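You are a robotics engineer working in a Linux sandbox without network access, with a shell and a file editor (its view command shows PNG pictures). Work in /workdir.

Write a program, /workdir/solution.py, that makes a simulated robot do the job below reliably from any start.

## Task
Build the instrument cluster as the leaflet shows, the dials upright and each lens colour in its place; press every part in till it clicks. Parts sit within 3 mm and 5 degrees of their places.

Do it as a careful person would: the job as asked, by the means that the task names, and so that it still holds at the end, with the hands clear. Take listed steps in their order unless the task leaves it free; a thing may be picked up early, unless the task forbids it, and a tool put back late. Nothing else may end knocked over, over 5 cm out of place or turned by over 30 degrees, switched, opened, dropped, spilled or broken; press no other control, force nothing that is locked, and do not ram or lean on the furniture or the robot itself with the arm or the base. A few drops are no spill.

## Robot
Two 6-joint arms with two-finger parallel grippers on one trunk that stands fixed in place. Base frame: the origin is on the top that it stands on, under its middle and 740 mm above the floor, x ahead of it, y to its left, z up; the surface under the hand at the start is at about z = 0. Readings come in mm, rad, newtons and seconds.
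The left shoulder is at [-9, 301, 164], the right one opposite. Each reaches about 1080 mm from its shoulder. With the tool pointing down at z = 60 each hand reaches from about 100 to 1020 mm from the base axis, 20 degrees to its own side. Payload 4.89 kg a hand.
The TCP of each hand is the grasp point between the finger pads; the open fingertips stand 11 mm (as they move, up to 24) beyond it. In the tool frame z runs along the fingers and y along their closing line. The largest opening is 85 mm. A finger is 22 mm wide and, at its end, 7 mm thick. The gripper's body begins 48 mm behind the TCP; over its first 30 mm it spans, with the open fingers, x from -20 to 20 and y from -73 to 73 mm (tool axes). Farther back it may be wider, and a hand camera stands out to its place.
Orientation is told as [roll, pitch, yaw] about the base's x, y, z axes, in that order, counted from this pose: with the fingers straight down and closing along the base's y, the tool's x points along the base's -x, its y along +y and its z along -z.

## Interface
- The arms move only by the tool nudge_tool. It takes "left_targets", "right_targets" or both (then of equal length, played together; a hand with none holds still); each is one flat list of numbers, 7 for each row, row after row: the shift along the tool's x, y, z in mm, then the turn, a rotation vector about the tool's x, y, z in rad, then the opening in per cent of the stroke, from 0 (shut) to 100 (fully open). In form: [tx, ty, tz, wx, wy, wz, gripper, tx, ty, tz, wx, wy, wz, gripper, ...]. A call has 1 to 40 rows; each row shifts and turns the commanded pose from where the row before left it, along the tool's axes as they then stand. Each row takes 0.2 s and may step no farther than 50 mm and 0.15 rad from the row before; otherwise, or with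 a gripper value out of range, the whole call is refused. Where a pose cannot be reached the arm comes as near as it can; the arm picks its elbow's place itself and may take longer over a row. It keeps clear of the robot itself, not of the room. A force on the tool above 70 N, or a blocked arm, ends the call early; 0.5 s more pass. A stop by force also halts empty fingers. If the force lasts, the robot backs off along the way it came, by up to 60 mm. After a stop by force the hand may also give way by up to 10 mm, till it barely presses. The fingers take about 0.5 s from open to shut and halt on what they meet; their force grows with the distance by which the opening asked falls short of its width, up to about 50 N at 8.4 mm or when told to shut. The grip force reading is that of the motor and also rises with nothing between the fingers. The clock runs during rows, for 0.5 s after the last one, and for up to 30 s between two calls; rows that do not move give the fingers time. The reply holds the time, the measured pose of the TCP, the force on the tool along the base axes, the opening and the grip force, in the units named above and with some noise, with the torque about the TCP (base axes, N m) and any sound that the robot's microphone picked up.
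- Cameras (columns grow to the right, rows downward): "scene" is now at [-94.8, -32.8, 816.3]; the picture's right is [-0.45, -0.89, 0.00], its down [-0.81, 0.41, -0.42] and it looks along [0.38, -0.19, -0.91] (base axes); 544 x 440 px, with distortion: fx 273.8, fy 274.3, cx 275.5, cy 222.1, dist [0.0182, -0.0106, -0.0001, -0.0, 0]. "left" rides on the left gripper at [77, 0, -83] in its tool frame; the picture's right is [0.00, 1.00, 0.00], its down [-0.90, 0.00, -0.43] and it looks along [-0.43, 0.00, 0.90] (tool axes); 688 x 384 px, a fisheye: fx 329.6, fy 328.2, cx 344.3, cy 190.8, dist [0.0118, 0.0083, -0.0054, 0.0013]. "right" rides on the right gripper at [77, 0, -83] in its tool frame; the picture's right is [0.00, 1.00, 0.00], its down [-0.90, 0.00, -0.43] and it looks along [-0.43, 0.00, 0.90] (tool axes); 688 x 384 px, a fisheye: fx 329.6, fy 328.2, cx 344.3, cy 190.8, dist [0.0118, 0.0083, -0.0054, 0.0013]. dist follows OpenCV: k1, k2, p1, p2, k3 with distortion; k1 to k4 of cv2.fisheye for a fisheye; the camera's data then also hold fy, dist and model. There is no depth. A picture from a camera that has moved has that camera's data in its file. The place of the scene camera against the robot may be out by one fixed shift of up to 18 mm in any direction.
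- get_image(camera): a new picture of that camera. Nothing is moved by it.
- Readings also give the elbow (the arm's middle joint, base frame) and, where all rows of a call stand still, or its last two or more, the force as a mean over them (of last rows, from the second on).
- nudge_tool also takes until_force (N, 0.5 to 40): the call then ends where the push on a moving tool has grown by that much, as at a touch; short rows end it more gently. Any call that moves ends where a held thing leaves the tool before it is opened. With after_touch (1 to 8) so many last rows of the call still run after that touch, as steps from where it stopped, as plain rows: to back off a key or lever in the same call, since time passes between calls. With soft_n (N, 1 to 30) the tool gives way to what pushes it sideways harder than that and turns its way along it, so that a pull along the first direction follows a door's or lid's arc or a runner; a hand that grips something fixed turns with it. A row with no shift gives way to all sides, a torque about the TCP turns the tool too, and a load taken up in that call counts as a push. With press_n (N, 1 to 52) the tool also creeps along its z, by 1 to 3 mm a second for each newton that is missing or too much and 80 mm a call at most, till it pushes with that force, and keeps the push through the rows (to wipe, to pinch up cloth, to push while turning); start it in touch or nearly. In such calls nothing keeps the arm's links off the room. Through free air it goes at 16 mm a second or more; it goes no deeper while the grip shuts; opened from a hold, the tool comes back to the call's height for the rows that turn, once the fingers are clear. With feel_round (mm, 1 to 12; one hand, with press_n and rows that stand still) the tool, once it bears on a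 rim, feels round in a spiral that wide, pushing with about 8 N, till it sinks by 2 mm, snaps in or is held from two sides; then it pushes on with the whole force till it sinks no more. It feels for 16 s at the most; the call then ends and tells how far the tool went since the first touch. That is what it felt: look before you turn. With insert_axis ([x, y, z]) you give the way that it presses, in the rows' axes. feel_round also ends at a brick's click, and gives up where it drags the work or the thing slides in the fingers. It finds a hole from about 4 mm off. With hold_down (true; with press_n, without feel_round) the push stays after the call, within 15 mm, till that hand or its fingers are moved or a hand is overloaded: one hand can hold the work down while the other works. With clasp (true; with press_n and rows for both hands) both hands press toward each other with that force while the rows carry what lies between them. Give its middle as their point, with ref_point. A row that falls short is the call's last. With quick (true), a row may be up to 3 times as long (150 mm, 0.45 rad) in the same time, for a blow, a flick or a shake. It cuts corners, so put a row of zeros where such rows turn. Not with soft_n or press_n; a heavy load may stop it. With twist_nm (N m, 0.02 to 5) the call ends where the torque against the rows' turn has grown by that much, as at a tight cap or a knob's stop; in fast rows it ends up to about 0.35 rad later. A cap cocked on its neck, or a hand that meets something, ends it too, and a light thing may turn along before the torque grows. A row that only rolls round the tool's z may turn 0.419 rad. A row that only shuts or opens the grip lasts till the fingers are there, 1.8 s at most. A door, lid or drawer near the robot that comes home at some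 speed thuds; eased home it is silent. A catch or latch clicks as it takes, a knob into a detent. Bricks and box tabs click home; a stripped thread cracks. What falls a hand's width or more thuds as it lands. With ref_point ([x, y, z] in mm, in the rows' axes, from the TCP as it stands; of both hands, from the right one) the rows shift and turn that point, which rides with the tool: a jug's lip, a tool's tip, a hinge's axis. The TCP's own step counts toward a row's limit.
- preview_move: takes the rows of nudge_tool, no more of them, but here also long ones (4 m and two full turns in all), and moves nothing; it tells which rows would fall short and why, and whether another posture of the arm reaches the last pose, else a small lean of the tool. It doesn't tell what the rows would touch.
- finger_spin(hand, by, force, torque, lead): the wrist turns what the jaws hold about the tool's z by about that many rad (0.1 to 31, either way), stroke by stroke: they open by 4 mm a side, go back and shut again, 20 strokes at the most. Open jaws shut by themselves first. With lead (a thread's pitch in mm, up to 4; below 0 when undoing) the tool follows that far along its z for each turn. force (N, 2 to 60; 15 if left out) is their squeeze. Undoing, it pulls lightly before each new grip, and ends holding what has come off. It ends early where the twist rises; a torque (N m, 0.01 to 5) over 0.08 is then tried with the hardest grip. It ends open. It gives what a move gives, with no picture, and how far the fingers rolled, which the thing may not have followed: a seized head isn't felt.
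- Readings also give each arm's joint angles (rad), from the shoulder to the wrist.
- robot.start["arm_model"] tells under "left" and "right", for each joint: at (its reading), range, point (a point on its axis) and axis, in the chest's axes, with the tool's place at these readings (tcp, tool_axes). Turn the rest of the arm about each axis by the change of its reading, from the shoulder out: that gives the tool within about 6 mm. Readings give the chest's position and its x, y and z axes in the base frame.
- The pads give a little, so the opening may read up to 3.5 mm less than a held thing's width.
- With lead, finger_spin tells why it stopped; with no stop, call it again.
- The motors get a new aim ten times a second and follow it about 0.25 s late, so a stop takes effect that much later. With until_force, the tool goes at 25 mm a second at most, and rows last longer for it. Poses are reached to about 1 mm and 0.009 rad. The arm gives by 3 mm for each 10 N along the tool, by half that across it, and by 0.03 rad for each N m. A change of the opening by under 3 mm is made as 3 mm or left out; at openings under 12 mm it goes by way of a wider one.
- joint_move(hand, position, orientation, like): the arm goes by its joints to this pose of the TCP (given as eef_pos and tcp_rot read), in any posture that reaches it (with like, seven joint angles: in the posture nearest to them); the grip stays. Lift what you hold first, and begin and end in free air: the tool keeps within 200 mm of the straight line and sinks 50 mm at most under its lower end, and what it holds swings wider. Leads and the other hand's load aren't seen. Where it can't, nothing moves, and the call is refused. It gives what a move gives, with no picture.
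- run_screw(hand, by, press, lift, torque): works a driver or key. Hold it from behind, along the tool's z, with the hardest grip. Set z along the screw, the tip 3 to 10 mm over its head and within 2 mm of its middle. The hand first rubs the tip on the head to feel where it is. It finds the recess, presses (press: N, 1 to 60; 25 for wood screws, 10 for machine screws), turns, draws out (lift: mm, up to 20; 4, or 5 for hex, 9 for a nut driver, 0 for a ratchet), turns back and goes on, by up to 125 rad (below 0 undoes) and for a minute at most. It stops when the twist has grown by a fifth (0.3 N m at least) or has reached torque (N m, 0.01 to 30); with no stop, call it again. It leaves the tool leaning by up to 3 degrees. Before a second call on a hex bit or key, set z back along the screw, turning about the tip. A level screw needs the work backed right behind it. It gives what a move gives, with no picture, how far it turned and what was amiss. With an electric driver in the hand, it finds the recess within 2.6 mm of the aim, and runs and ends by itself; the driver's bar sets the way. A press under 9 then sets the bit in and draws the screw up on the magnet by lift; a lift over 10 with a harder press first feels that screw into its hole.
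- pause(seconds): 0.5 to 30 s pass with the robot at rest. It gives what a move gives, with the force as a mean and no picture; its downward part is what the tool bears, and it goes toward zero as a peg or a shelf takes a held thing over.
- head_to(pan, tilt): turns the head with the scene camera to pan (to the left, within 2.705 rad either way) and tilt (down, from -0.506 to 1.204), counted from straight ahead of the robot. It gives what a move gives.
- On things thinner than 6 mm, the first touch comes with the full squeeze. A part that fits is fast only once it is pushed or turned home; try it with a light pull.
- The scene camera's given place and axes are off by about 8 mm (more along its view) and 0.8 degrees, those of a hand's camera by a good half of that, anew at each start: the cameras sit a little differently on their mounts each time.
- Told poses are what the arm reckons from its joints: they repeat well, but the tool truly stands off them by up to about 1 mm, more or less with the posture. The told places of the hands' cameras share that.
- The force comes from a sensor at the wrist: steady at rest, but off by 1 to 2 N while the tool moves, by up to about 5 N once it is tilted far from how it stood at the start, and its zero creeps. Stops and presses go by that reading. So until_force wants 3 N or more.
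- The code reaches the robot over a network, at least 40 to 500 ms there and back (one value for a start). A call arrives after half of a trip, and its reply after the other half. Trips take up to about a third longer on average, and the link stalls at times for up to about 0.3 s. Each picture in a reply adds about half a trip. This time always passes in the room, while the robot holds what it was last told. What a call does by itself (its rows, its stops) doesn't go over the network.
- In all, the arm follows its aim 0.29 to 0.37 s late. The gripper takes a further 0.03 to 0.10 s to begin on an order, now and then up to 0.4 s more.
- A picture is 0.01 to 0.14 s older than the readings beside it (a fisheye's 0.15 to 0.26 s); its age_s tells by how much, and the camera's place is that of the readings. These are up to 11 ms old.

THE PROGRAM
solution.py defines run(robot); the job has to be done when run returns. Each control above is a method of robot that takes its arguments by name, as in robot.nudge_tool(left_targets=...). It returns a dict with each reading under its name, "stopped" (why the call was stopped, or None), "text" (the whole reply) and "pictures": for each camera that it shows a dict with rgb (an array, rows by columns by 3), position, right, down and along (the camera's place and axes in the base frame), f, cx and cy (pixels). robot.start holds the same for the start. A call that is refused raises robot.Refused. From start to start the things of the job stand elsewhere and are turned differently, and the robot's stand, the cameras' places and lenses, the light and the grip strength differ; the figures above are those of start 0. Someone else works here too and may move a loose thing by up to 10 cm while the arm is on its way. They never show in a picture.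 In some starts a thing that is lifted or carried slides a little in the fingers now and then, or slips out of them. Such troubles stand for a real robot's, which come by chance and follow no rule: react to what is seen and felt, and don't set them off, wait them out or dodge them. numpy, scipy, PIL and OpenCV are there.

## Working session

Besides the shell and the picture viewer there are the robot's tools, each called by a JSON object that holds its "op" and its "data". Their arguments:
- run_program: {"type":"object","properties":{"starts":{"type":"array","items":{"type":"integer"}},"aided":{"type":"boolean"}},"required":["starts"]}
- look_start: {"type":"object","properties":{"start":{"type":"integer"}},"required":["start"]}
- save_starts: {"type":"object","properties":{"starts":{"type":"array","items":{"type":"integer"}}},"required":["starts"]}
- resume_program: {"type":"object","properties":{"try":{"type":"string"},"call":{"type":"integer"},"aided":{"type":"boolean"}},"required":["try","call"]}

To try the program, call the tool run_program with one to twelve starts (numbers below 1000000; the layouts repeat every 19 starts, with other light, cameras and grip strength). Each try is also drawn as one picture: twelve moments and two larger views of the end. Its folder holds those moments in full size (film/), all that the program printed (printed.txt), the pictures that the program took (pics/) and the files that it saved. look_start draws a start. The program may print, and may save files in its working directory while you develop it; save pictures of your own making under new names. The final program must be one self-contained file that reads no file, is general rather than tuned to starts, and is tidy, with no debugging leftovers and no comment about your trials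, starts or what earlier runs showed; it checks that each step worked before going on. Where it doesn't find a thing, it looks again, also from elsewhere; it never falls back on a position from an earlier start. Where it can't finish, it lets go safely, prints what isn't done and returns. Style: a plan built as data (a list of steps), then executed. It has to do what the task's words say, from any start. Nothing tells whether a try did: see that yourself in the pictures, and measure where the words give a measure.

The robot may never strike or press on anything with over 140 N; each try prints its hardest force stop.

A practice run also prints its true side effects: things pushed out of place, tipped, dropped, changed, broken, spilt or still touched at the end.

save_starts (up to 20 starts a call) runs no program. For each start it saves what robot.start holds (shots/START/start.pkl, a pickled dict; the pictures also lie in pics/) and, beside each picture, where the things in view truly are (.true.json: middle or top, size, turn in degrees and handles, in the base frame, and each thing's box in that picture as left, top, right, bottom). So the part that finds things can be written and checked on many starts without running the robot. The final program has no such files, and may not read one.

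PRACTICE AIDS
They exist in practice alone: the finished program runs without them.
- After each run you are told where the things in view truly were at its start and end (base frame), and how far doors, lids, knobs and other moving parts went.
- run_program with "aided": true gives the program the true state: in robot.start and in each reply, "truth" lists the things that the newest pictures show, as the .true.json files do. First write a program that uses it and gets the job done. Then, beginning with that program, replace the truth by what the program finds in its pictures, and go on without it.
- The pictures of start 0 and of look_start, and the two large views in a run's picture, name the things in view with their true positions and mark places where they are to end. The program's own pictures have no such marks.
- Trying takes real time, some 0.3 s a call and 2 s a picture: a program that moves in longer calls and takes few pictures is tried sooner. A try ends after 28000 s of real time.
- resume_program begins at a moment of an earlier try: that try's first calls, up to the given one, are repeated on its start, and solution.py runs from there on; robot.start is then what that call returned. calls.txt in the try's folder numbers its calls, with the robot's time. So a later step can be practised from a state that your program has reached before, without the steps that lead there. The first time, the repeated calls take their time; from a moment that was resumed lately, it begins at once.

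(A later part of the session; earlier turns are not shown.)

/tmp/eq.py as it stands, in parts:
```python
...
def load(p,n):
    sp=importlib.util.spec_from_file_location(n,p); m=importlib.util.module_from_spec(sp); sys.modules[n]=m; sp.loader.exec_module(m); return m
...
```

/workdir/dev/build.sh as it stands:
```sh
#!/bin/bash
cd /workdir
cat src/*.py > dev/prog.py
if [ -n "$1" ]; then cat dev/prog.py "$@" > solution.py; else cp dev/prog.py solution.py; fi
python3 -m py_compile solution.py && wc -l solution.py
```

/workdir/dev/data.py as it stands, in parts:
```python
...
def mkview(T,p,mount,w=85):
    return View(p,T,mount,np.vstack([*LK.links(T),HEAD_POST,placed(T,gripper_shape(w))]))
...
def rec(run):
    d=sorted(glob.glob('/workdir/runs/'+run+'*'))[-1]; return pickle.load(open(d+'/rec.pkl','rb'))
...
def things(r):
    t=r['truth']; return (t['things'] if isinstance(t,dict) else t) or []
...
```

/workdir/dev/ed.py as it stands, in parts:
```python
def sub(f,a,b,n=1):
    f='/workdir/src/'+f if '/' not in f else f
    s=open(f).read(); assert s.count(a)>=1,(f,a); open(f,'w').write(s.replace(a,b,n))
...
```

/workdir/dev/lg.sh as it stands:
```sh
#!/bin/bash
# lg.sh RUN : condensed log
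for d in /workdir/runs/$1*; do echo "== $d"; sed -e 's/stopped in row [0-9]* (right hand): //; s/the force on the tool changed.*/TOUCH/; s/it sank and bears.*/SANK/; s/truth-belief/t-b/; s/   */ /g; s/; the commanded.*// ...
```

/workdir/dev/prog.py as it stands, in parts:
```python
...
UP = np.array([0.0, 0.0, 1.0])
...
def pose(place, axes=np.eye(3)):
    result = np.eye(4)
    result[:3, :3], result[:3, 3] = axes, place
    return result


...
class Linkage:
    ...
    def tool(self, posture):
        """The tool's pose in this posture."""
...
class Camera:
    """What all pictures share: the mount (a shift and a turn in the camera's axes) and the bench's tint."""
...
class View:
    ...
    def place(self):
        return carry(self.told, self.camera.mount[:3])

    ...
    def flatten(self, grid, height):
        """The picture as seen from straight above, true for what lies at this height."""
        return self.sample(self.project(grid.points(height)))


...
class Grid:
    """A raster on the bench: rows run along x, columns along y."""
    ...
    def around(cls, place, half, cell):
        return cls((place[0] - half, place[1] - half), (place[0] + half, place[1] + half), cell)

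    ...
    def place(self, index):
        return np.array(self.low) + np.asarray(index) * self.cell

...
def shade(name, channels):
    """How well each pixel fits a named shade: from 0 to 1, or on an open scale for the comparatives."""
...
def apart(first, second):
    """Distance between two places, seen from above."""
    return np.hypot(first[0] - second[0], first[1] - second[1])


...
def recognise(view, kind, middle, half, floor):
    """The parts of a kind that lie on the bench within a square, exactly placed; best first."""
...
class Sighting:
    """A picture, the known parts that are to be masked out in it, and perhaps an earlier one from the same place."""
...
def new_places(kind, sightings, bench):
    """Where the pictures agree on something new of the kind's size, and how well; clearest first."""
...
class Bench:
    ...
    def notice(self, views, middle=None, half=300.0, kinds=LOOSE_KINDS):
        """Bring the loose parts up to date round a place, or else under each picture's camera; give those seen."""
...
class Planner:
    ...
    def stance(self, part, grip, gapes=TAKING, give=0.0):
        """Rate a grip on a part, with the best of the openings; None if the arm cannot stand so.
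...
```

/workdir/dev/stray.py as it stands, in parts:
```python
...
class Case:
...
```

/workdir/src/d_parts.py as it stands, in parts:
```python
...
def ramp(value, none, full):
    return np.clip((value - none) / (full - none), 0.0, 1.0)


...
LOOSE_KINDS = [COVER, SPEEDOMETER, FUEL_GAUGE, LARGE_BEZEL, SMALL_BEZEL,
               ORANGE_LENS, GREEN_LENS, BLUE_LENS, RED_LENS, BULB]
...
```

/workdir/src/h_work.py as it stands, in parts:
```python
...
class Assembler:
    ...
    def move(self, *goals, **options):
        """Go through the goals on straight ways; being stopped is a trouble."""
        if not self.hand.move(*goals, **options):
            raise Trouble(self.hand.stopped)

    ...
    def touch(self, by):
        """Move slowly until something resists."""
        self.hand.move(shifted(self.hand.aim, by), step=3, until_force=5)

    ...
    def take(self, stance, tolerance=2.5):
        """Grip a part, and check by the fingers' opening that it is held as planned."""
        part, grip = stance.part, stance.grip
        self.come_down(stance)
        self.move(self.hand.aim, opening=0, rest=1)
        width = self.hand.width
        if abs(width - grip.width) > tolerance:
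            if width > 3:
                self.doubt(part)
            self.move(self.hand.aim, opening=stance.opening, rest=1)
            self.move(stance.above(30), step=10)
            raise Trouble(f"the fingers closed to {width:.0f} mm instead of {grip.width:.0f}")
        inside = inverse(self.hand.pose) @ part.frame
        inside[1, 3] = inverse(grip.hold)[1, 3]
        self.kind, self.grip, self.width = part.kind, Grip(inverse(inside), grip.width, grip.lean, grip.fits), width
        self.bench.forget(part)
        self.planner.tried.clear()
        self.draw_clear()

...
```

View /workdir/pics/a.png

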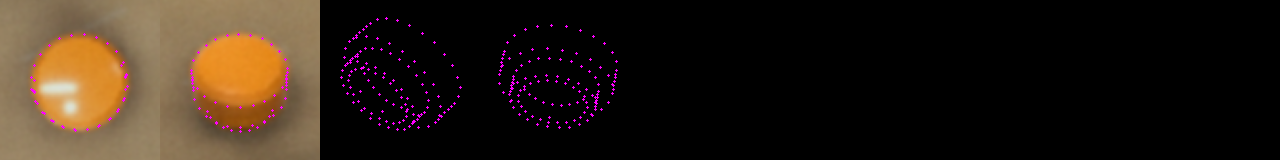

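```bash
cd /workdir/dev; python3 - <<'E'
from stray import *
c=Case('063_146_01')
print([(p.kind.name,p.place.round(),round(p.score,2)) for p in c.bench.loose])
others=[k for k in LOOSE_KINDS if k is not c.kind]
c.bench.notice([v for v,_,_ in c.again[:9]],kinds=others)
print([(p.kind.name,p.place.round(),round(p.score,2)) for p in c.bench.loose])
print([(p.kind.name,p.place.round(),round(p.score,2)) for p in c.bench.hints])
known=c.bench.fixed+c.bench.loose
s=[Sighting(v,[p for p in known if p not in f],b) for v,b,f in c.again]
print(new_places(c.kind,s,c.bench))
for v,_,_ in c.again[:9]:
    print(v.place.round(),[(k.name,round(p.score,2)) for k in LOOSE_KINDS for p in recognise(v,k,c.at,30,c.bench.floor)])
E
sed -n 1,140p ../src/d_parts.py
```

```text
[('blue lens', array([ 452., -299.,    1.]), np.float64(0.91)), ('orange lens', array([ 438., -412.,    1.]), np.float64(0.69))]
[('blue lens', array([ 452., -299.,    1.]), np.float64(0.91)), ('green lens', array([  77., -195.,    1.]), np.float64(0.76)), ('orange lens', array([ 438., -412.,    1.]), np.float64(0.69))]
[('bulb', array([313.,  77.,   1.]), np.float64(0.52)), ('bulb', array([388., 195.,   1.]), np.float64(0.56)), ('bulb', array([304.,  88.,   1.]), np.float64(0.45)), ('bulb', array([310., 138.,   1.]), np.float64(0.42))]
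[]
[ 422. -481.  323.] []
[ 422. -251.  322.] []
[422. -22. 322.] []
[242.  -1. 323.] []
[123. -11. 323.] [('orange lens', np.float64(1.0)), ('green lens', np.float64(0.76))]
[  93. -201.  323.] [('orange lens', np.float64(0.75))]
[ 242. -251.  322.] []
[ 242. -481.  321.] []
[ 132. -571.  323.] []
# ---------------------------------------------------------------------------------------------
# The parts: how they look, what room they take and how they can be held. A part's frame has its
# origin under its middle. Its x points to the glass of a lying bulb, to twelve o'clock on a dial,
# and to the far side of housing and cover; u, v and w are a point's place in that frame.
# ---------------------------------------------------------------------------------------------

def ramp(value, none, full):
    return np.clip((value - none) / (full - none), 0.0, 1.0)


def shade(name, channels):
    """How well each pixel fits a named shade: from 0 to 1, or on an open scale for the comparatives."""
    light, cool, green = np.moveaxis(channels, -1, 0)
    shades = {
        "bench": lambda: ramp(np.hypot(cool, 1.5 * green), 0.24, 0.14),
        "wood": lambda: shade("bench", channels) * ramp(light, 0.0, 0.2),
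        "grey": lambda: ramp(cool, 0.08, 0.18) * ramp(cool, 0.85, 0.7) * ramp(np.abs(green), 0.2, 0.13),
        "white": lambda: shade("grey", channels) * ramp(light, 0.0, 0.25),
        "dark": lambda: ramp(cool, 0.08, 0.18) * ramp(np.abs(green), 0.2, 0.13) * ramp(light, 0.35, 0.1),
        "steel blue": lambda: ramp(cool, 0.55, 0.7),
        "orange": lambda: ramp(cool, -0.25, -0.45) * ramp(green, -0.25, -0.12) * ramp(light, -0.6, -0.35),
        "red": lambda: ramp(green, -0.18, -0.32) * ramp(cool, 0.1, -0.1),
        "green": lambda: ramp(green, 0.3, 0.45),
        "blue": lambda: ramp(cool, 0.9, 1.15),
        "cooler": lambda: cool,
        "warmer": lambda: -np.exp(cool),
        "greener": lambda: green,
        "redder": lambda: -np.exp(green + cool / 2),
        "lighter": lambda: 0.3 * light,
        "darker": lambda: -0.3 * np.exp(light),
        "paler": lambda: cool + 0.3 * light,
    }
    return 1 - shade(name[4:], channels) if name.startswith("not ") else shades[name]()


@dataclass
class Rim:
    """An edge that shows in pictures: inside it, the shade named as contrast is stronger."""
    places: np.ndarray
    normals: np.ndarray
    profile: list
    contrast: str

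    @property
    def tangents(self):
        return self.normals @ [[0, 1, 0], [-1, 0, 0]]

    def outline(self, eye):
        """The points of the profile, (outward, height), that stand out farthest for an eye in the part's frame."""
        out, height = np.array(self.profile, float).T
        ahead = ((self.places - eye[:2]) * self.normals).sum(1)[:, None] + out
        best = np.argmax(np.arctan2(ahead, eye[2] - height), 1)
        return np.column_stack([self.places + self.normals * out[best, None], height[best]])


def circle(count):
    angles = np.arange(count) * 2 * np.pi / count
    return np.column_stack([np.cos(angles), np.sin(angles)])


def rectangle(half_length, half_width):
    return np.array([(1.0, -1), (1, 1), (-1, 1), (-1, -1)]) * [half_length, half_width]


def round_rim(middle, profile, contrast, count=36, hole=False):
    """A rim round a point; its profile is given as (radius, height)."""
    sign = -1 if hole else 1
    return Rim(np.tile(middle, (count, 1)), sign * circle(count), [(sign * r, z) for r, z in profile], contrast)


def straight_rim(corners, profile, contrast, spacing=6.0):
    """A rim along corners that run anticlockwise."""
    places, normals = [], []
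    for a, b in zip(np.array(corners[:-1], float), np.array(corners[1:], float)):
        length = np.linalg.norm(b - a)
        count, margin = max(3, int(length / spacing)), min(3.0, 0.25 * length) / length
        places.append(a + np.linspace(margin, 1 - margin, count)[:, None] * (b - a))
        normals.append(np.tile([b[1] - a[1], a[0] - b[0]], (count, 1)) / length)
    return Rim(np.vstack(places), np.vstack(normals), profile, contrast)


def box(u, v, near, far, half):
    """Signed distance from a rectangle that is symmetric in v."""
    along, across = np.maximum(near - u, u - far), np.abs(v) - half
    return np.where((along > 0) & (across > 0), np.hypot(along, across), np.maximum(along, across))


def band(distance, low, high):
    return (distance >= low) & (distance <= high)


def ring(low, high):
    return lambda u, v: band(np.hypot(u, v), low, high)


def prisms(w, *layers):
    """Distance from upright bodies, each given as (distance from its outline, height)."""
    return np.min([np.hypot(np.maximum(outline, 0), np.maximum(w - top, 0)) for outline, top in layers], 0)


@dataclass(eq=False)
class Grip:
    """The tool's pose in the part's frame. A grip that does not fit serves only to move the part.

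    With drag, the fingertips stand on top of the part, to push it home or to draw it along by that much."""
    hold: np.ndarray
    width: float
    lean: float
    fits: bool
    edge: bool = False
    drag: np.ndarray = None


def grips(middle, width, tip, yaws, leans, fits=False, edge=False, rise=5.0):
    """Grips about a point of the part, with the pads' lowest corners at the height tip.

    Leaning pads end higher than that at the point itself, by rise at the most. With edge, the
    point lies near a side of the pads, which leaves more room on that side."""
    found = []
    for yaw, lean in itertools.product(yaws, leans):
        axes, low_side = attitude(yaw, lean), -1 if lean < 0 else 1
        most = rise / np.tan(abs(lean) + 1e-9)
        aheads = [3.5 - 3 * abs(lean), PAD_WIDTH - 3.5] if edge else [min(PAD_WIDTH / 2 * np.cos(lean), most)]
        for ahead in (ahead for ahead in aheads if ahead <= most):
            corner = np.r_[middle, tip] + low_side * ahead * heading(yaw)
            hold = pose(corner - axes @ [-low_side * PAD_WIDTH / 2, 0, fingertip(width)], axes)
            found.append(Grip(hold, width, lean, fits, edge))
    return found


@dataclass(eq=False)
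class Kind:
    """What all parts of one kind have in common.

    Patches (shade, region) find a part in a picture flattened at level; rims then place it exactly.
    Top tells where the fingertips can stand on it: over which point, how far over it and how far apart.
    The rest serves for a part that has fallen. Stood upright, a round one has a profile of (radius, height,
    how clearly that edge shows within the outline) and waists (middle, width) at which it can be gripped;
    lightness tells how much that counts beside colour in its edges."""
    name: str
```

```bash
cd /workdir/dev; sed -n 1,60p data.py; cat > c7.py <<'E'
from data import *
import collections
out=collections.defaultdict(list)
for d in sorted(glob.glob('/workdir/runs/0[56][1346]_start*')):
    if not os.path.exists(d+'/rec.pkl'): continue
    R=pickle.load(open(d+'/rec.pkl','rb'))[:9]; cam=Camera(); vs=[mkview(r['tool'],r['pic'],cam,85) for r in R]
    for r,v in zip(R,vs):
        for x in things(r):
            if 'lens' not in x['name']: continue
            c=np.array(x['centre'],float)
            if apart(c,v.place)>1.25*v.place[2]: continue
            ch,cl=v.flatten(Grid.around(c,5,1.0),14.0)
            if cl.mean()<0.9: continue
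            out[x['name']].append([*np.median(ch.reshape(-1,3),0)]+[shade(n,ch).mean() for n in ('orange','red','green','blue')]+[int(d.split('start')[1])])
for k,a in out.items():
    a=np.array(a); print(k,len(a))
    for q in (0,1,5,50,95,99,100): print('  ',q,np.percentile(a[:,:7],q,axis=0).round(2))
E
python3 c7.py
```

```text
import glob,pickle,json,os,sys
from prog import *
from tools import save,grid as tile
START=pickle.load(open('/workdir/shots/0/start.pkl','rb')); LK=Linkage(START,"right")
def survey_runs(): return {int(f.split('start')[1].split('/')[0]):f for f in sorted(glob.glob('/workdir/runs/01[345]_*/survey.pkl'))}
def mkview(T,p,mount,w=85):
    return View(p,T,mount,np.vstack([*LK.links(T),HEAD_POST,placed(T,gripper_shape(w))]))
def survey(s):
    o=pickle.load(open(survey_runs()[s],'rb')); m=Camera(); V=[mkview(T,p,m) for T,p,_ in o]; tr={}
    for _,_,t in o:
        t=t['things'] if isinstance(t,dict) else t
        for x in t: tr[(x['name'],tuple(x['centre']))]=x
    return V,list(tr.values())
def u8(a): return np.clip(a,0,255).astype(np.uint8)
def up(a): return np.ascontiguousarray(a[::-1,::-1])
def close(s,run='016'):
    o=pickle.load(open(f'/workdir/runs/{run}_start{s}/close.pkl','rb')); m=Camera(); tr={}
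    for _,_,t,_ in o:
        t=t['things'] if isinstance(t,dict) else t
        for x in t: tr[(x['name'],tuple(x['centre']))]=x
    return [(mkview(T,p,m),tag,T) for T,p,_,tag in o],list(tr.values())
KINDS={k.name:k for k in (BULB,SPEEDOMETER,FUEL_GAUGE,LARGE_BEZEL,SMALL_BEZEL,ORANGE_LENS,GREEN_LENS,BLUE_LENS,RED_LENS,COVER)}
def kind_of(n): return KINDS.get(n.replace('warning ','').replace('cluster ',''))
def true_part(t):
    k=kind_of(t['name']); cen=np.array(t['centre'],float); a=np.radians(t['yaw']+90)
    if k.needle: cen-=2*heading(a)
    if k is COVER: cen-=heading(a)
    if k is BULB: a-=np.pi/2
    return Part(k,pose([cen[0],cen[1],t['foot_top_z'][0]],about_z(a)))
def vis(v,mode='cool'):
    c=v.channels
    if mode=='cool': return u8(np.dstack([128+c[...,1]*200]*3))
    l=c[...,0]+4.75; d=c[...,1]-0.42; g=c[...,2]+0.05; r=np.stack([-d/2-g/3,2*g/3,d/2-g/3],-1); e=np.exp(r); return u8(e/e.mean(-1,keepdims=True)*np.exp(l)[...,None]-6)
def overlay(v,p,size=300,span=4,mode='cool',mag=1.25):
    pts=np.vstack([r.outline(carry(inverse(p.frame),v.place)) for r in p.kind.rims]); px=v.project(carry(p.frame,pts))
    c=(px.max(0)+px.min(0))/2; h=(px.max(0)-px.min(0)).max()/2*mag
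    g=np.stack(np.meshgrid(np.linspace(-h,h,size),np.linspace(-h,h,size)),-1)+c
    im=cv2.remap(vis(v,mode),g.astype('f4'),None,cv2.INTER_CUBIC); f=lambda q:tuple(int(x) for x in ((q-c+h)/(2*h)*(size-1)).round())
    for q in px: cv2.circle(im,f(q),1,(255,0,0),-1)
    for q in trace(v,p,span)[1]: cv2.circle(im,f(q),1,(0,255,0),-1)
    return up(im)
def calibrated(s):
    V,tr=close(s); H=candidates(V[3][0],HOUSING,np.array([330,-250.]),60)[0]
    refine(H,[v for v,tag,_ in V if tag=='survey'],(6,4)); sh=refine(H,[v for v,tag,_ in V if tag in('survey','housing')],(14,9,5,3,2,2),True)
    return V,tr,H,sh
def prep_file(s):
    return sorted(glob.glob(f'/workdir/runs/*_start{s}/prep.pkl'))[-1]
def prep(s):
    """views (calibrated), truth, housing"""
    o=pickle.load(open(prep_file(s),'rb')); m=Camera(); V=[mkview(x[0],x[1],m,round(x[3])) for x in o]; tr={}
    for x in o:
        t=x[2]; t=t['things'] if isinstance(t,dict) else t
        for y in t or []: tr[(y['name'],tuple(y['centre']))]=y
    a=Assembler.__new__(Assembler); a.bench=Bench(); f=f'/tmp/cal{s}.pkl'
    if os.path.exists(f): m.mount,F,RF=pickle.load(open(f,'rb'))
    else:
        H=find_fixture(HOUSING,V[:9],np.mean(SURVEY,0),240,0); refine(H,V[:9],(8,5)); refine(H,V,(14,9,5,3,2,2),True); F=H.frame; a.bench.floor=F[2,3]
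        R=find_fixture(RACK,V[:9],H.place-[110,0,0],80,F[2,3]); refine(R,V[:9]); RF=R.frame; pickle.dump((m.mount,F,RF),open(f,'wb'))
    a.bench.floor=F[2,3]; a.bench.fixed=[Part(HOUSING,F),Part(RACK,RF)]
    return V,list(tr.values()),a.bench
green lens 199
   0 [-1.38 -0.05 -0.    0.    0.    0.12  0.  ]
   1 [-0.7   0.07  0.05  0.    0.    0.17  0.  ]
   5 [-0.38  0.36  0.4   0.    0.    0.52  0.  ]
   50 [-0.13  0.77  0.83  0.    0.    0.94  0.02]
   95 [0.04 0.94 0.97 0.   0.   1.   0.21]
   99 [0.09 0.98 1.   0.   0.   1.   0.3 ]
   100 [0.1  1.11 1.08 0.   0.   1.   0.69]
blue lens 199
   0 [-1.12  0.32 -0.22  0.    0.    0.    0.13]
   1 [-0.74  0.44 -0.2   0.    0.    0.    0.27]
   5 [-0.16  0.96 -0.19  0.    0.    0.    0.46]
   50 [ 0.07  1.59 -0.16  0.    0.    0.    0.91]
   95 [ 0.21  1.78 -0.11  0.    0.    0.    1.  ]
   99 [ 0.33  1.87 -0.08  0.    0.    0.    1.  ]
   100 [ 0.35  1.89 -0.06  0.    0.    0.    1.  ]
orange lens 367
   0 [-1.2  -1.63 -0.04  0.    0.    0.    0.  ]
   1 [-0.62 -1.54  0.01  0.14  0.    0.    0.  ]
   5 [-0.02 -1.45  0.07  0.6   0.    0.    0.  ]
   50 [ 0.26 -1.12  0.24  0.95  0.    0.06  0.  ]
   95 [ 0.39 -0.51  0.37  1.    0.    0.44  0.  ]
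   99 [ 0.45 -0.25  0.41  1.    0.    0.68  0.  ]
   100 [0.52 0.4  0.47 1.   0.   0.83 0.  ]
red lens 181
   0 [-0.64 -1.32 -0.87  0.    0.01  0.    0.  ]
   1 [-0.54 -1.3  -0.83  0.    0.2   0.    0.  ]
   5 [-0.28 -1.18 -0.79  0.    0.51  0.    0.  ]
   50 [-0.03 -0.98 -0.67  0.    0.98  0.    0.  ]
   95 [ 0.11 -0.36 -0.24  0.02  1.    0.    0.  ]
   99 [ 0.15 -0.07 -0.05  0.04  1.    0.    0.  ]
   100 [ 0.27 -0.02 -0.    0.05  1.    0.    0.  ]
```

```bash
cd /workdir/dev; python3 - <<'E'
from ed import *
sub('d_parts.py','''"green": lambda: ramp(green, 0.3, 0.45),
        "blue": lambda: ramp(cool, 0.9, 1.15),''','''"green": lambda: ramp(green, 0.3, 0.45) * ramp(cool, -0.15, 0.15),
        "blue": lambda: ramp(cool, 0.9, 1.15) * ramp(green, 0.35, 0.2),''',1)
sub('h_work.py','''        self.move(self.hand.aim, opening=0, rest=1)
        width = self.hand.width
        if abs(width - grip.width) > tolerance:
            if width > 3:
''','''        shut = self.hand.move(self.hand.aim, opening=0, rest=1)
        width = self.hand.width
        if not shut:
            self.touch(min(stance.tool[2, 3] - self.hand.pose[2, 3], 0) * UP)
        if not shut or abs(width - grip.width) > tolerance:
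            if width > 3:
''',1)
E
cat ed.py; cd ..; dev/build.sh; cd dev; python3 c7.py | grep -A7 -E "green|orange" | grep -E "lens| 5 | 50 | 99 | 100 "; grep -n '"green"\|"blue"' ../src/*.py
```

```text
def sub(f,a,b,n=1):
    f='/workdir/src/'+f if '/' not in f else f
    s=open(f).read(); assert s.count(a)>=1,(f,a); open(f,'w').write(s.replace(a,b,n))
def cut(f,a,b,new):
    f='/workdir/src/'+f if '/' not in f else f
    s=open(f).read(); i=s.index(a); j=s.index(b,i+1) if b else len(s); open(f,'w').write(s[:i]+new+s[j:])
2032 solution.py
green lens 199
   5 [-0.38  0.36  0.4   0.    0.    0.52  0.  ]
   50 [-0.13  0.77  0.83  0.    0.    0.94  0.  ]
   99 [0.09 0.98 1.   0.   0.   1.   0.  ]
   100 [0.1  1.11 1.08 0.   0.   1.   0.  ]
orange lens 367
   5 [-0.02 -1.45  0.07  0.6   0.    0.    0.  ]
   50 [ 0.26 -1.12  0.24  0.95  0.    0.    0.  ]
   99 [ 0.45 -0.25  0.41  1.    0.    0.    0.  ]
   100 [0.52 0.4  0.47 1.   0.   0.   0.  ]
../src/d_parts.py:23:        "green": lambda: ramp(green, 0.3, 0.45) * ramp(cool, -0.15, 0.15),
../src/d_parts.py:24:        "blue": lambda: ramp(cool, 0.9, 1.15) * ramp(green, 0.35, 0.2),
../src/d_parts.py:359:ORANGE_LENS, GREEN_LENS = lens_kind("orange", "warmer"), lens_kind("green", "greener")
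../src/d_parts.py:360:BLUE_LENS, RED_LENS = lens_kind("blue", "cooler"), lens_kind("red", "redder")
```

```bash
cd /workdir; cat dev/resume.sh; dev/resume.sh 063_start146 666; grep -n "def between" -A8 src/a_geometry.py
```

```text
#!/bin/bash
# resume.sh RUN CALL [LASTSTEP] [extra file]
cd /workdir; python3 - "$@" <<'P'
import sys,glob,pickle,base64,zlib
d=sorted(glob.glob('runs/'+sys.argv[1]+'*'))[-1]; S=pickle.load(open(d+'/states.pkl','rb'))[int(sys.argv[2])]; S['n']=int(sys.argv[2]); S['dir']='/workdir/'+d; S['retaken']=int(sys.argv[1][:3])>34
st=pickle.load(open('shots/0/start.pkl','rb')); S['start']={k:st[k] for k in ('arm_model','chest position','chest axes')}
open('/tmp/res.py','w').write("import base64,zlib\nRESUME=pickle.loads(zlib.decompress(base64.b64decode(%r)))\n"%base64.b64encode(zlib.compress(pickle.dumps(S)))+("DEV['last']=%s\n"%sys.argv[3] if len(sys.argv)>3 else ''))
P
dev/build.sh dev/t_log.py /tmp/res.py $4
2143 solution.py
82:def between(first, second, step, turn):
83-    """Poses along the straight way, without the first, at most step and turn apart."""
84-    shift, rotation = second[:3, 3] - first[:3, 3], turn_between(first, second)
85-    count = int(max(1, np.ceil(np.linalg.norm(shift) / step), np.ceil(np.linalg.norm(rotation) / turn)))
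86-    return [shifted(turned(first, rotation * k / count), shift * k / count) for k in range(1, count + 1)]
87-
88-
```

{"op": "resume_program", "data": {"try": "063_start146", "call": 666, "aided": true}}

```text
start 146: the program ran to its end; ended at 1677 s after 318 calls; force stops 0; side effects: none; picture: runs/064_start146/film.png
truly, at the start (base frame, mm): warning bulb middle [158.0, -248.0, 6.0], turned 8.0 degrees; warning bulb middle [403.0, -330.0, 6.0], turned 174.0 degrees; warning bulb middle [460.0, -362.0, 6.0], turned 39.0 degrees; warning bulb middle [174.0, -388.0, 6.0], turned 174.0 degrees; warning bulb middle [252.0, -516.0, 6.0], turned 109.0 degrees; speedometer middle [338.0, -58.0, 13.0], turned -179.0 degrees; fuel gauge middle [227.0, -69.0, 13.0], turned 25.0 degrees; cluster cover middle [337.0, -470.0, 20.0], turned -87.0 degrees; large bezel middle [433.0, -127.0, 7.0], turned 111.0 degrees; small bezel middle [470.0, 23.0, 7.0], turned 119.0 degrees; orange lens middle [62.0, -251.0, 8.0], turned 86.0 degrees; green lens middle [103.0, -318.0, 8.0], turned 137.0 degrees; blue lens middle [452.0, -299.0, 8.0], turned 103.0 degrees; red lens middle [434.0, -245.0, 8.0], turned 75.0 degrees; orange lens middle [439.0, -413.0, 8.0], turned -31.0 degrees; leaflet middle [612.0, -236.0, 133.0], turned -89.0 degrees
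truly, at the end (base frame, mm): warning bulb middle [307.0, -223.0, 32.0], turned 61.0 degrees; warning bulb middle [307.0, -287.0, 32.0], turned 59.0 degrees; warning bulb middle [307.0, -191.0, 32.0], turned -29.0 degrees; warning bulb middle [307.0, -255.0, 32.0], turned 59.0 degrees; warning bulb middle [307.0, -319.0, 32.0], turned 58.0 degrees; speedometer middle [356.0, -220.0, 29.0], turned -89.0 degrees; fuel gauge middle [356.0, -297.0, 29.0], turned -89.0 degrees; cluster cover middle [339.0, -255.0, 42.0], turned -90.0 degrees; large bezel middle [354.0, -220.0, 50.0], turned 114.0 degrees; small bezel middle [354.0, -297.0, 50.0], turned 89.0 degrees; orange lens middle [307.0, -319.0, 51.0], turned -37.0 degrees; green lens middle [307.0, -223.0, 51.0], turned 139.0 degrees; blue lens middle [307.0, -255.0, 51.0], turned 163.0 degrees; red lens middle [307.0, -287.0, 51.0], turned 75.0 degrees; orange lens middle [307.0, -191.0, 51.0], turned -76.0 degrees; leaflet middle [612.0, -236.0, 133.0], turned -89.0 degrees
The orange lens for hole 5: it did not click.
calls 984 clock 1676.8 cpu 66
```

```bash
cd /workdir; dev/lg.sh 064_start146 | cut -c1-220
```

```text
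== /workdir/runs/064_start146
 666 0 STEP orange lens hole 5
 666 0 SURVEY
 707 1220 take at [ 76 -198 1] az59 lean0.15 w22 fit1 edge0 room5.0 free40 score 0.92
 710 1226 down miss [-0.4 -0.1 -0.5] orange lens free40
 712 1228 gripped 21.8
 715 1237 {'until_force': 5} [ 308.9 -321.4 79. ] F [ 0. -0. 0.] w 21.8 [] TOUCH
 715 1237 lowered at [ 307 -319 43] az-59 lean0.15 w22 fit1 edge0 room2.5 free40 miss [0.3 0. 4.5]
 716 1243 {'press_n': 35, 'feel_round': 4} [ 307.8 -322. 78.4] F [1. 1. 2.] w 21.8 [] SANK
 717 1246 {'press_n': 52} [ 308.6 -323. 73.4] F [-12. 3. 52.] w 21.8 [] 
 718 1248 release miss [-1. -1.6 -0.8] F [ 1. -0. 7.]
 725 1257 {'until_force': 5} [ 306.2 -318.6 87.7] F [-0. 0. 2.] w 0.0 [] TOUCH
 725 1257 lowered at [ 307 -319 43] DRAG[0. 0. 0.] az-15 lean0.00 w0 fit0 edge0 room5.0 free40 miss [-0.8 0. 4.6]
 726 1259 {'press_n': 31.2} [ 306.4 -318.5 87.1] F [-9. 1. 30.] w 0.0 [] 
 727 1262 {'press_n': 52} [ 306.5 -318.5 86.9] F [-15. 1. 53.] w 0.0 [] 
 730 1266 PRESS_HOME orange lens False
 730 1266 SAY The orange lens for hole 5: it did not click.
 732 1267 LOCATE orange lens cpu 23
 737 1271 preview: right hand would fall short: row 8 (row 8: the arm would meet the robot's body; short by 3.0 mm and 0.052 rad; no clear posture re
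 738 1271 preview: right hand would fall short: row 8 (row 8: the arm would meet the robot's body; short by 3.0 mm and 0.052 rad; no clear posture re
   (3 previews)
 760 1308 LOCATED orange lens [ 306.4 -319.3 53.1] axis [-0.04 -0.04 -1. ] tilt 177 score 3.9 TRUE {'centre': [306.0, -320.0, 55.0], 'yaw': -87.0, 'tilt': 177, 'foot_top_z': [46.0, 64.0]} cpu 24
 762 1318 rescue at [ 306 -319 45] az-59 lean1.08 w22 fit1 edge1 room1.6 free40
 770 1329 {'until_force': 5} [ 313.8 -333.7 70. ] F [ 1. 1. -0.] w 35.9 [] TOUCH
 770 1329 down miss [-0.5 -0.4 0.7] orange lens free40
 772 1331 gripped 21.8
 777 1341 {'until_force': 5} [ 390. -437.5 25.9] F [ 1. -1. 1.] w 21.8 [] TOUCH
 777 1341 lowered at [ 400 -420 1] az60 lean0.00 w22 fit0 edge0 room4.1 free40 miss [-0.2 -0.4 1. ]
 777 1341 release miss [-0.3 -0.2 1.1] F [ 1. -1. 1.]
 780 1344 RETRIEVED orange lens True
 780 1344 LOCATE orange lens cpu 29
 800 1374 SEARCH orange lens
 876 1496 LOCATED orange lens [ 407.1 -400.7 6.5] axis [ 0. 0. -1.] tilt 180 score 4.8 TRUE {'centre': [407.0, -401.0, 8.0], 'yaw': 33.0, 'tilt': 180, 'foot_top_z': [0.0, 16.0]} cpu 54
 878 1508 rescue at [ 407 -401 -2] az-30 lean-0.30 w22 fit0 edge0 room5.0 free40
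 882 1514 down miss [-0.2 -0.5 0.6] orange lens free40
 884 1515 gripped 21.4
 893 1530 {'until_force': 5} [ 440.6 -379.1 21.7] F [ 2. 0. -0.] w 21.4 [] TOUCH
 893 1530 lowered at [ 440 -360 1] az-90 lean0.00 w22 fit0 edge0 room5.0 free40 miss [ 0.6 -0.4 -0.4]
 893 1530 release miss [ 0.6 -0.4 -0.4] F [ 2. 0. -0.]
 896 1533 RETRIEVED orange lens True
 896 1533 LOCATE orange lens cpu 58
 920 1570 LOCATED orange lens [ 438.6 -366. 10.7] axis [0. 1. 0.04] tilt 88 score 3.0 TRUE {'centre': [439.0, -366.0, 11.0], 'yaw': -1.0, 'tilt': 90, 'foot_top_z': [-3.0, 25.0]} cpu 60
 922 1575 rescue at [ 439 -366 0] az-90 lean-0.30 w22 fit0 edge0 room5.0 free40
 925 1580 down miss [-0.8 0.4 0.1] orange lens free40
 927 1582 gripped 21.4
 932 1592 {'until_force': 5} [ 459.7 -296. 20.9] F [3. 1. 1.] w 21.4 [] TOUCH
 932 1592 lowered at [ 460 -280 1] az-90 lean0.00 w22 fit0 edge0 room3.9 free40 miss [-0.1 0.6 0.9]
 932 1592 release miss [-0.2 0.6 0.9] F [3. 1. 1.]
 935 1595 RETRIEVED orange lens True
 935 1595 LOCATE orange lens cpu 61
 959 1632 LOCATED orange lens [ 459.5 -280. 7.6] axis [ 0. -0.04 1. ] tilt 0 score 4.2 TRUE {'centre': [460.0, -281.0, 8.0], 'yaw': 23.0, 'tilt': 0, 'foot_top_z': [0.0, 16.0]} cpu 62
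 959 1632 RETRIEVED orange lens False
 963 1642 take at [ 459 -280 1] az0 lean0.00 w22 fit1 edge0 room5.0 free40 score 0.72
 967 1650 down miss [ 0.4 -0.2 0.9] orange lens free40
 969 1651 gripped 21.4
 977 1663 {'until_force': 5} [ 307.4 -318.5 76.3] F [-1. -0. -0.] w 21.4 [] TOUCH
 977 1663 lowered at [ 307 -319 43] az-59 lean0.00 w22 fit1 edge0 room3.6 free40 miss [0. 0.2 1.8]
 978 1670 {'press_n': 35, 'feel_round': 4} [ 306.7 -318.3 75.1] F [0. 1. 2.] w 21.4 ['heard: snap'] SANK
 979 1671 release miss [-0.3 0.5 0.6] F [0. 1. 1.]
 984 1677 SAY calls 984 clock 1676.8 cpu 66
```

```bash
cd /workdir; dev/build.sh dev/t_log.py
```

```text
2141 solution.py
```

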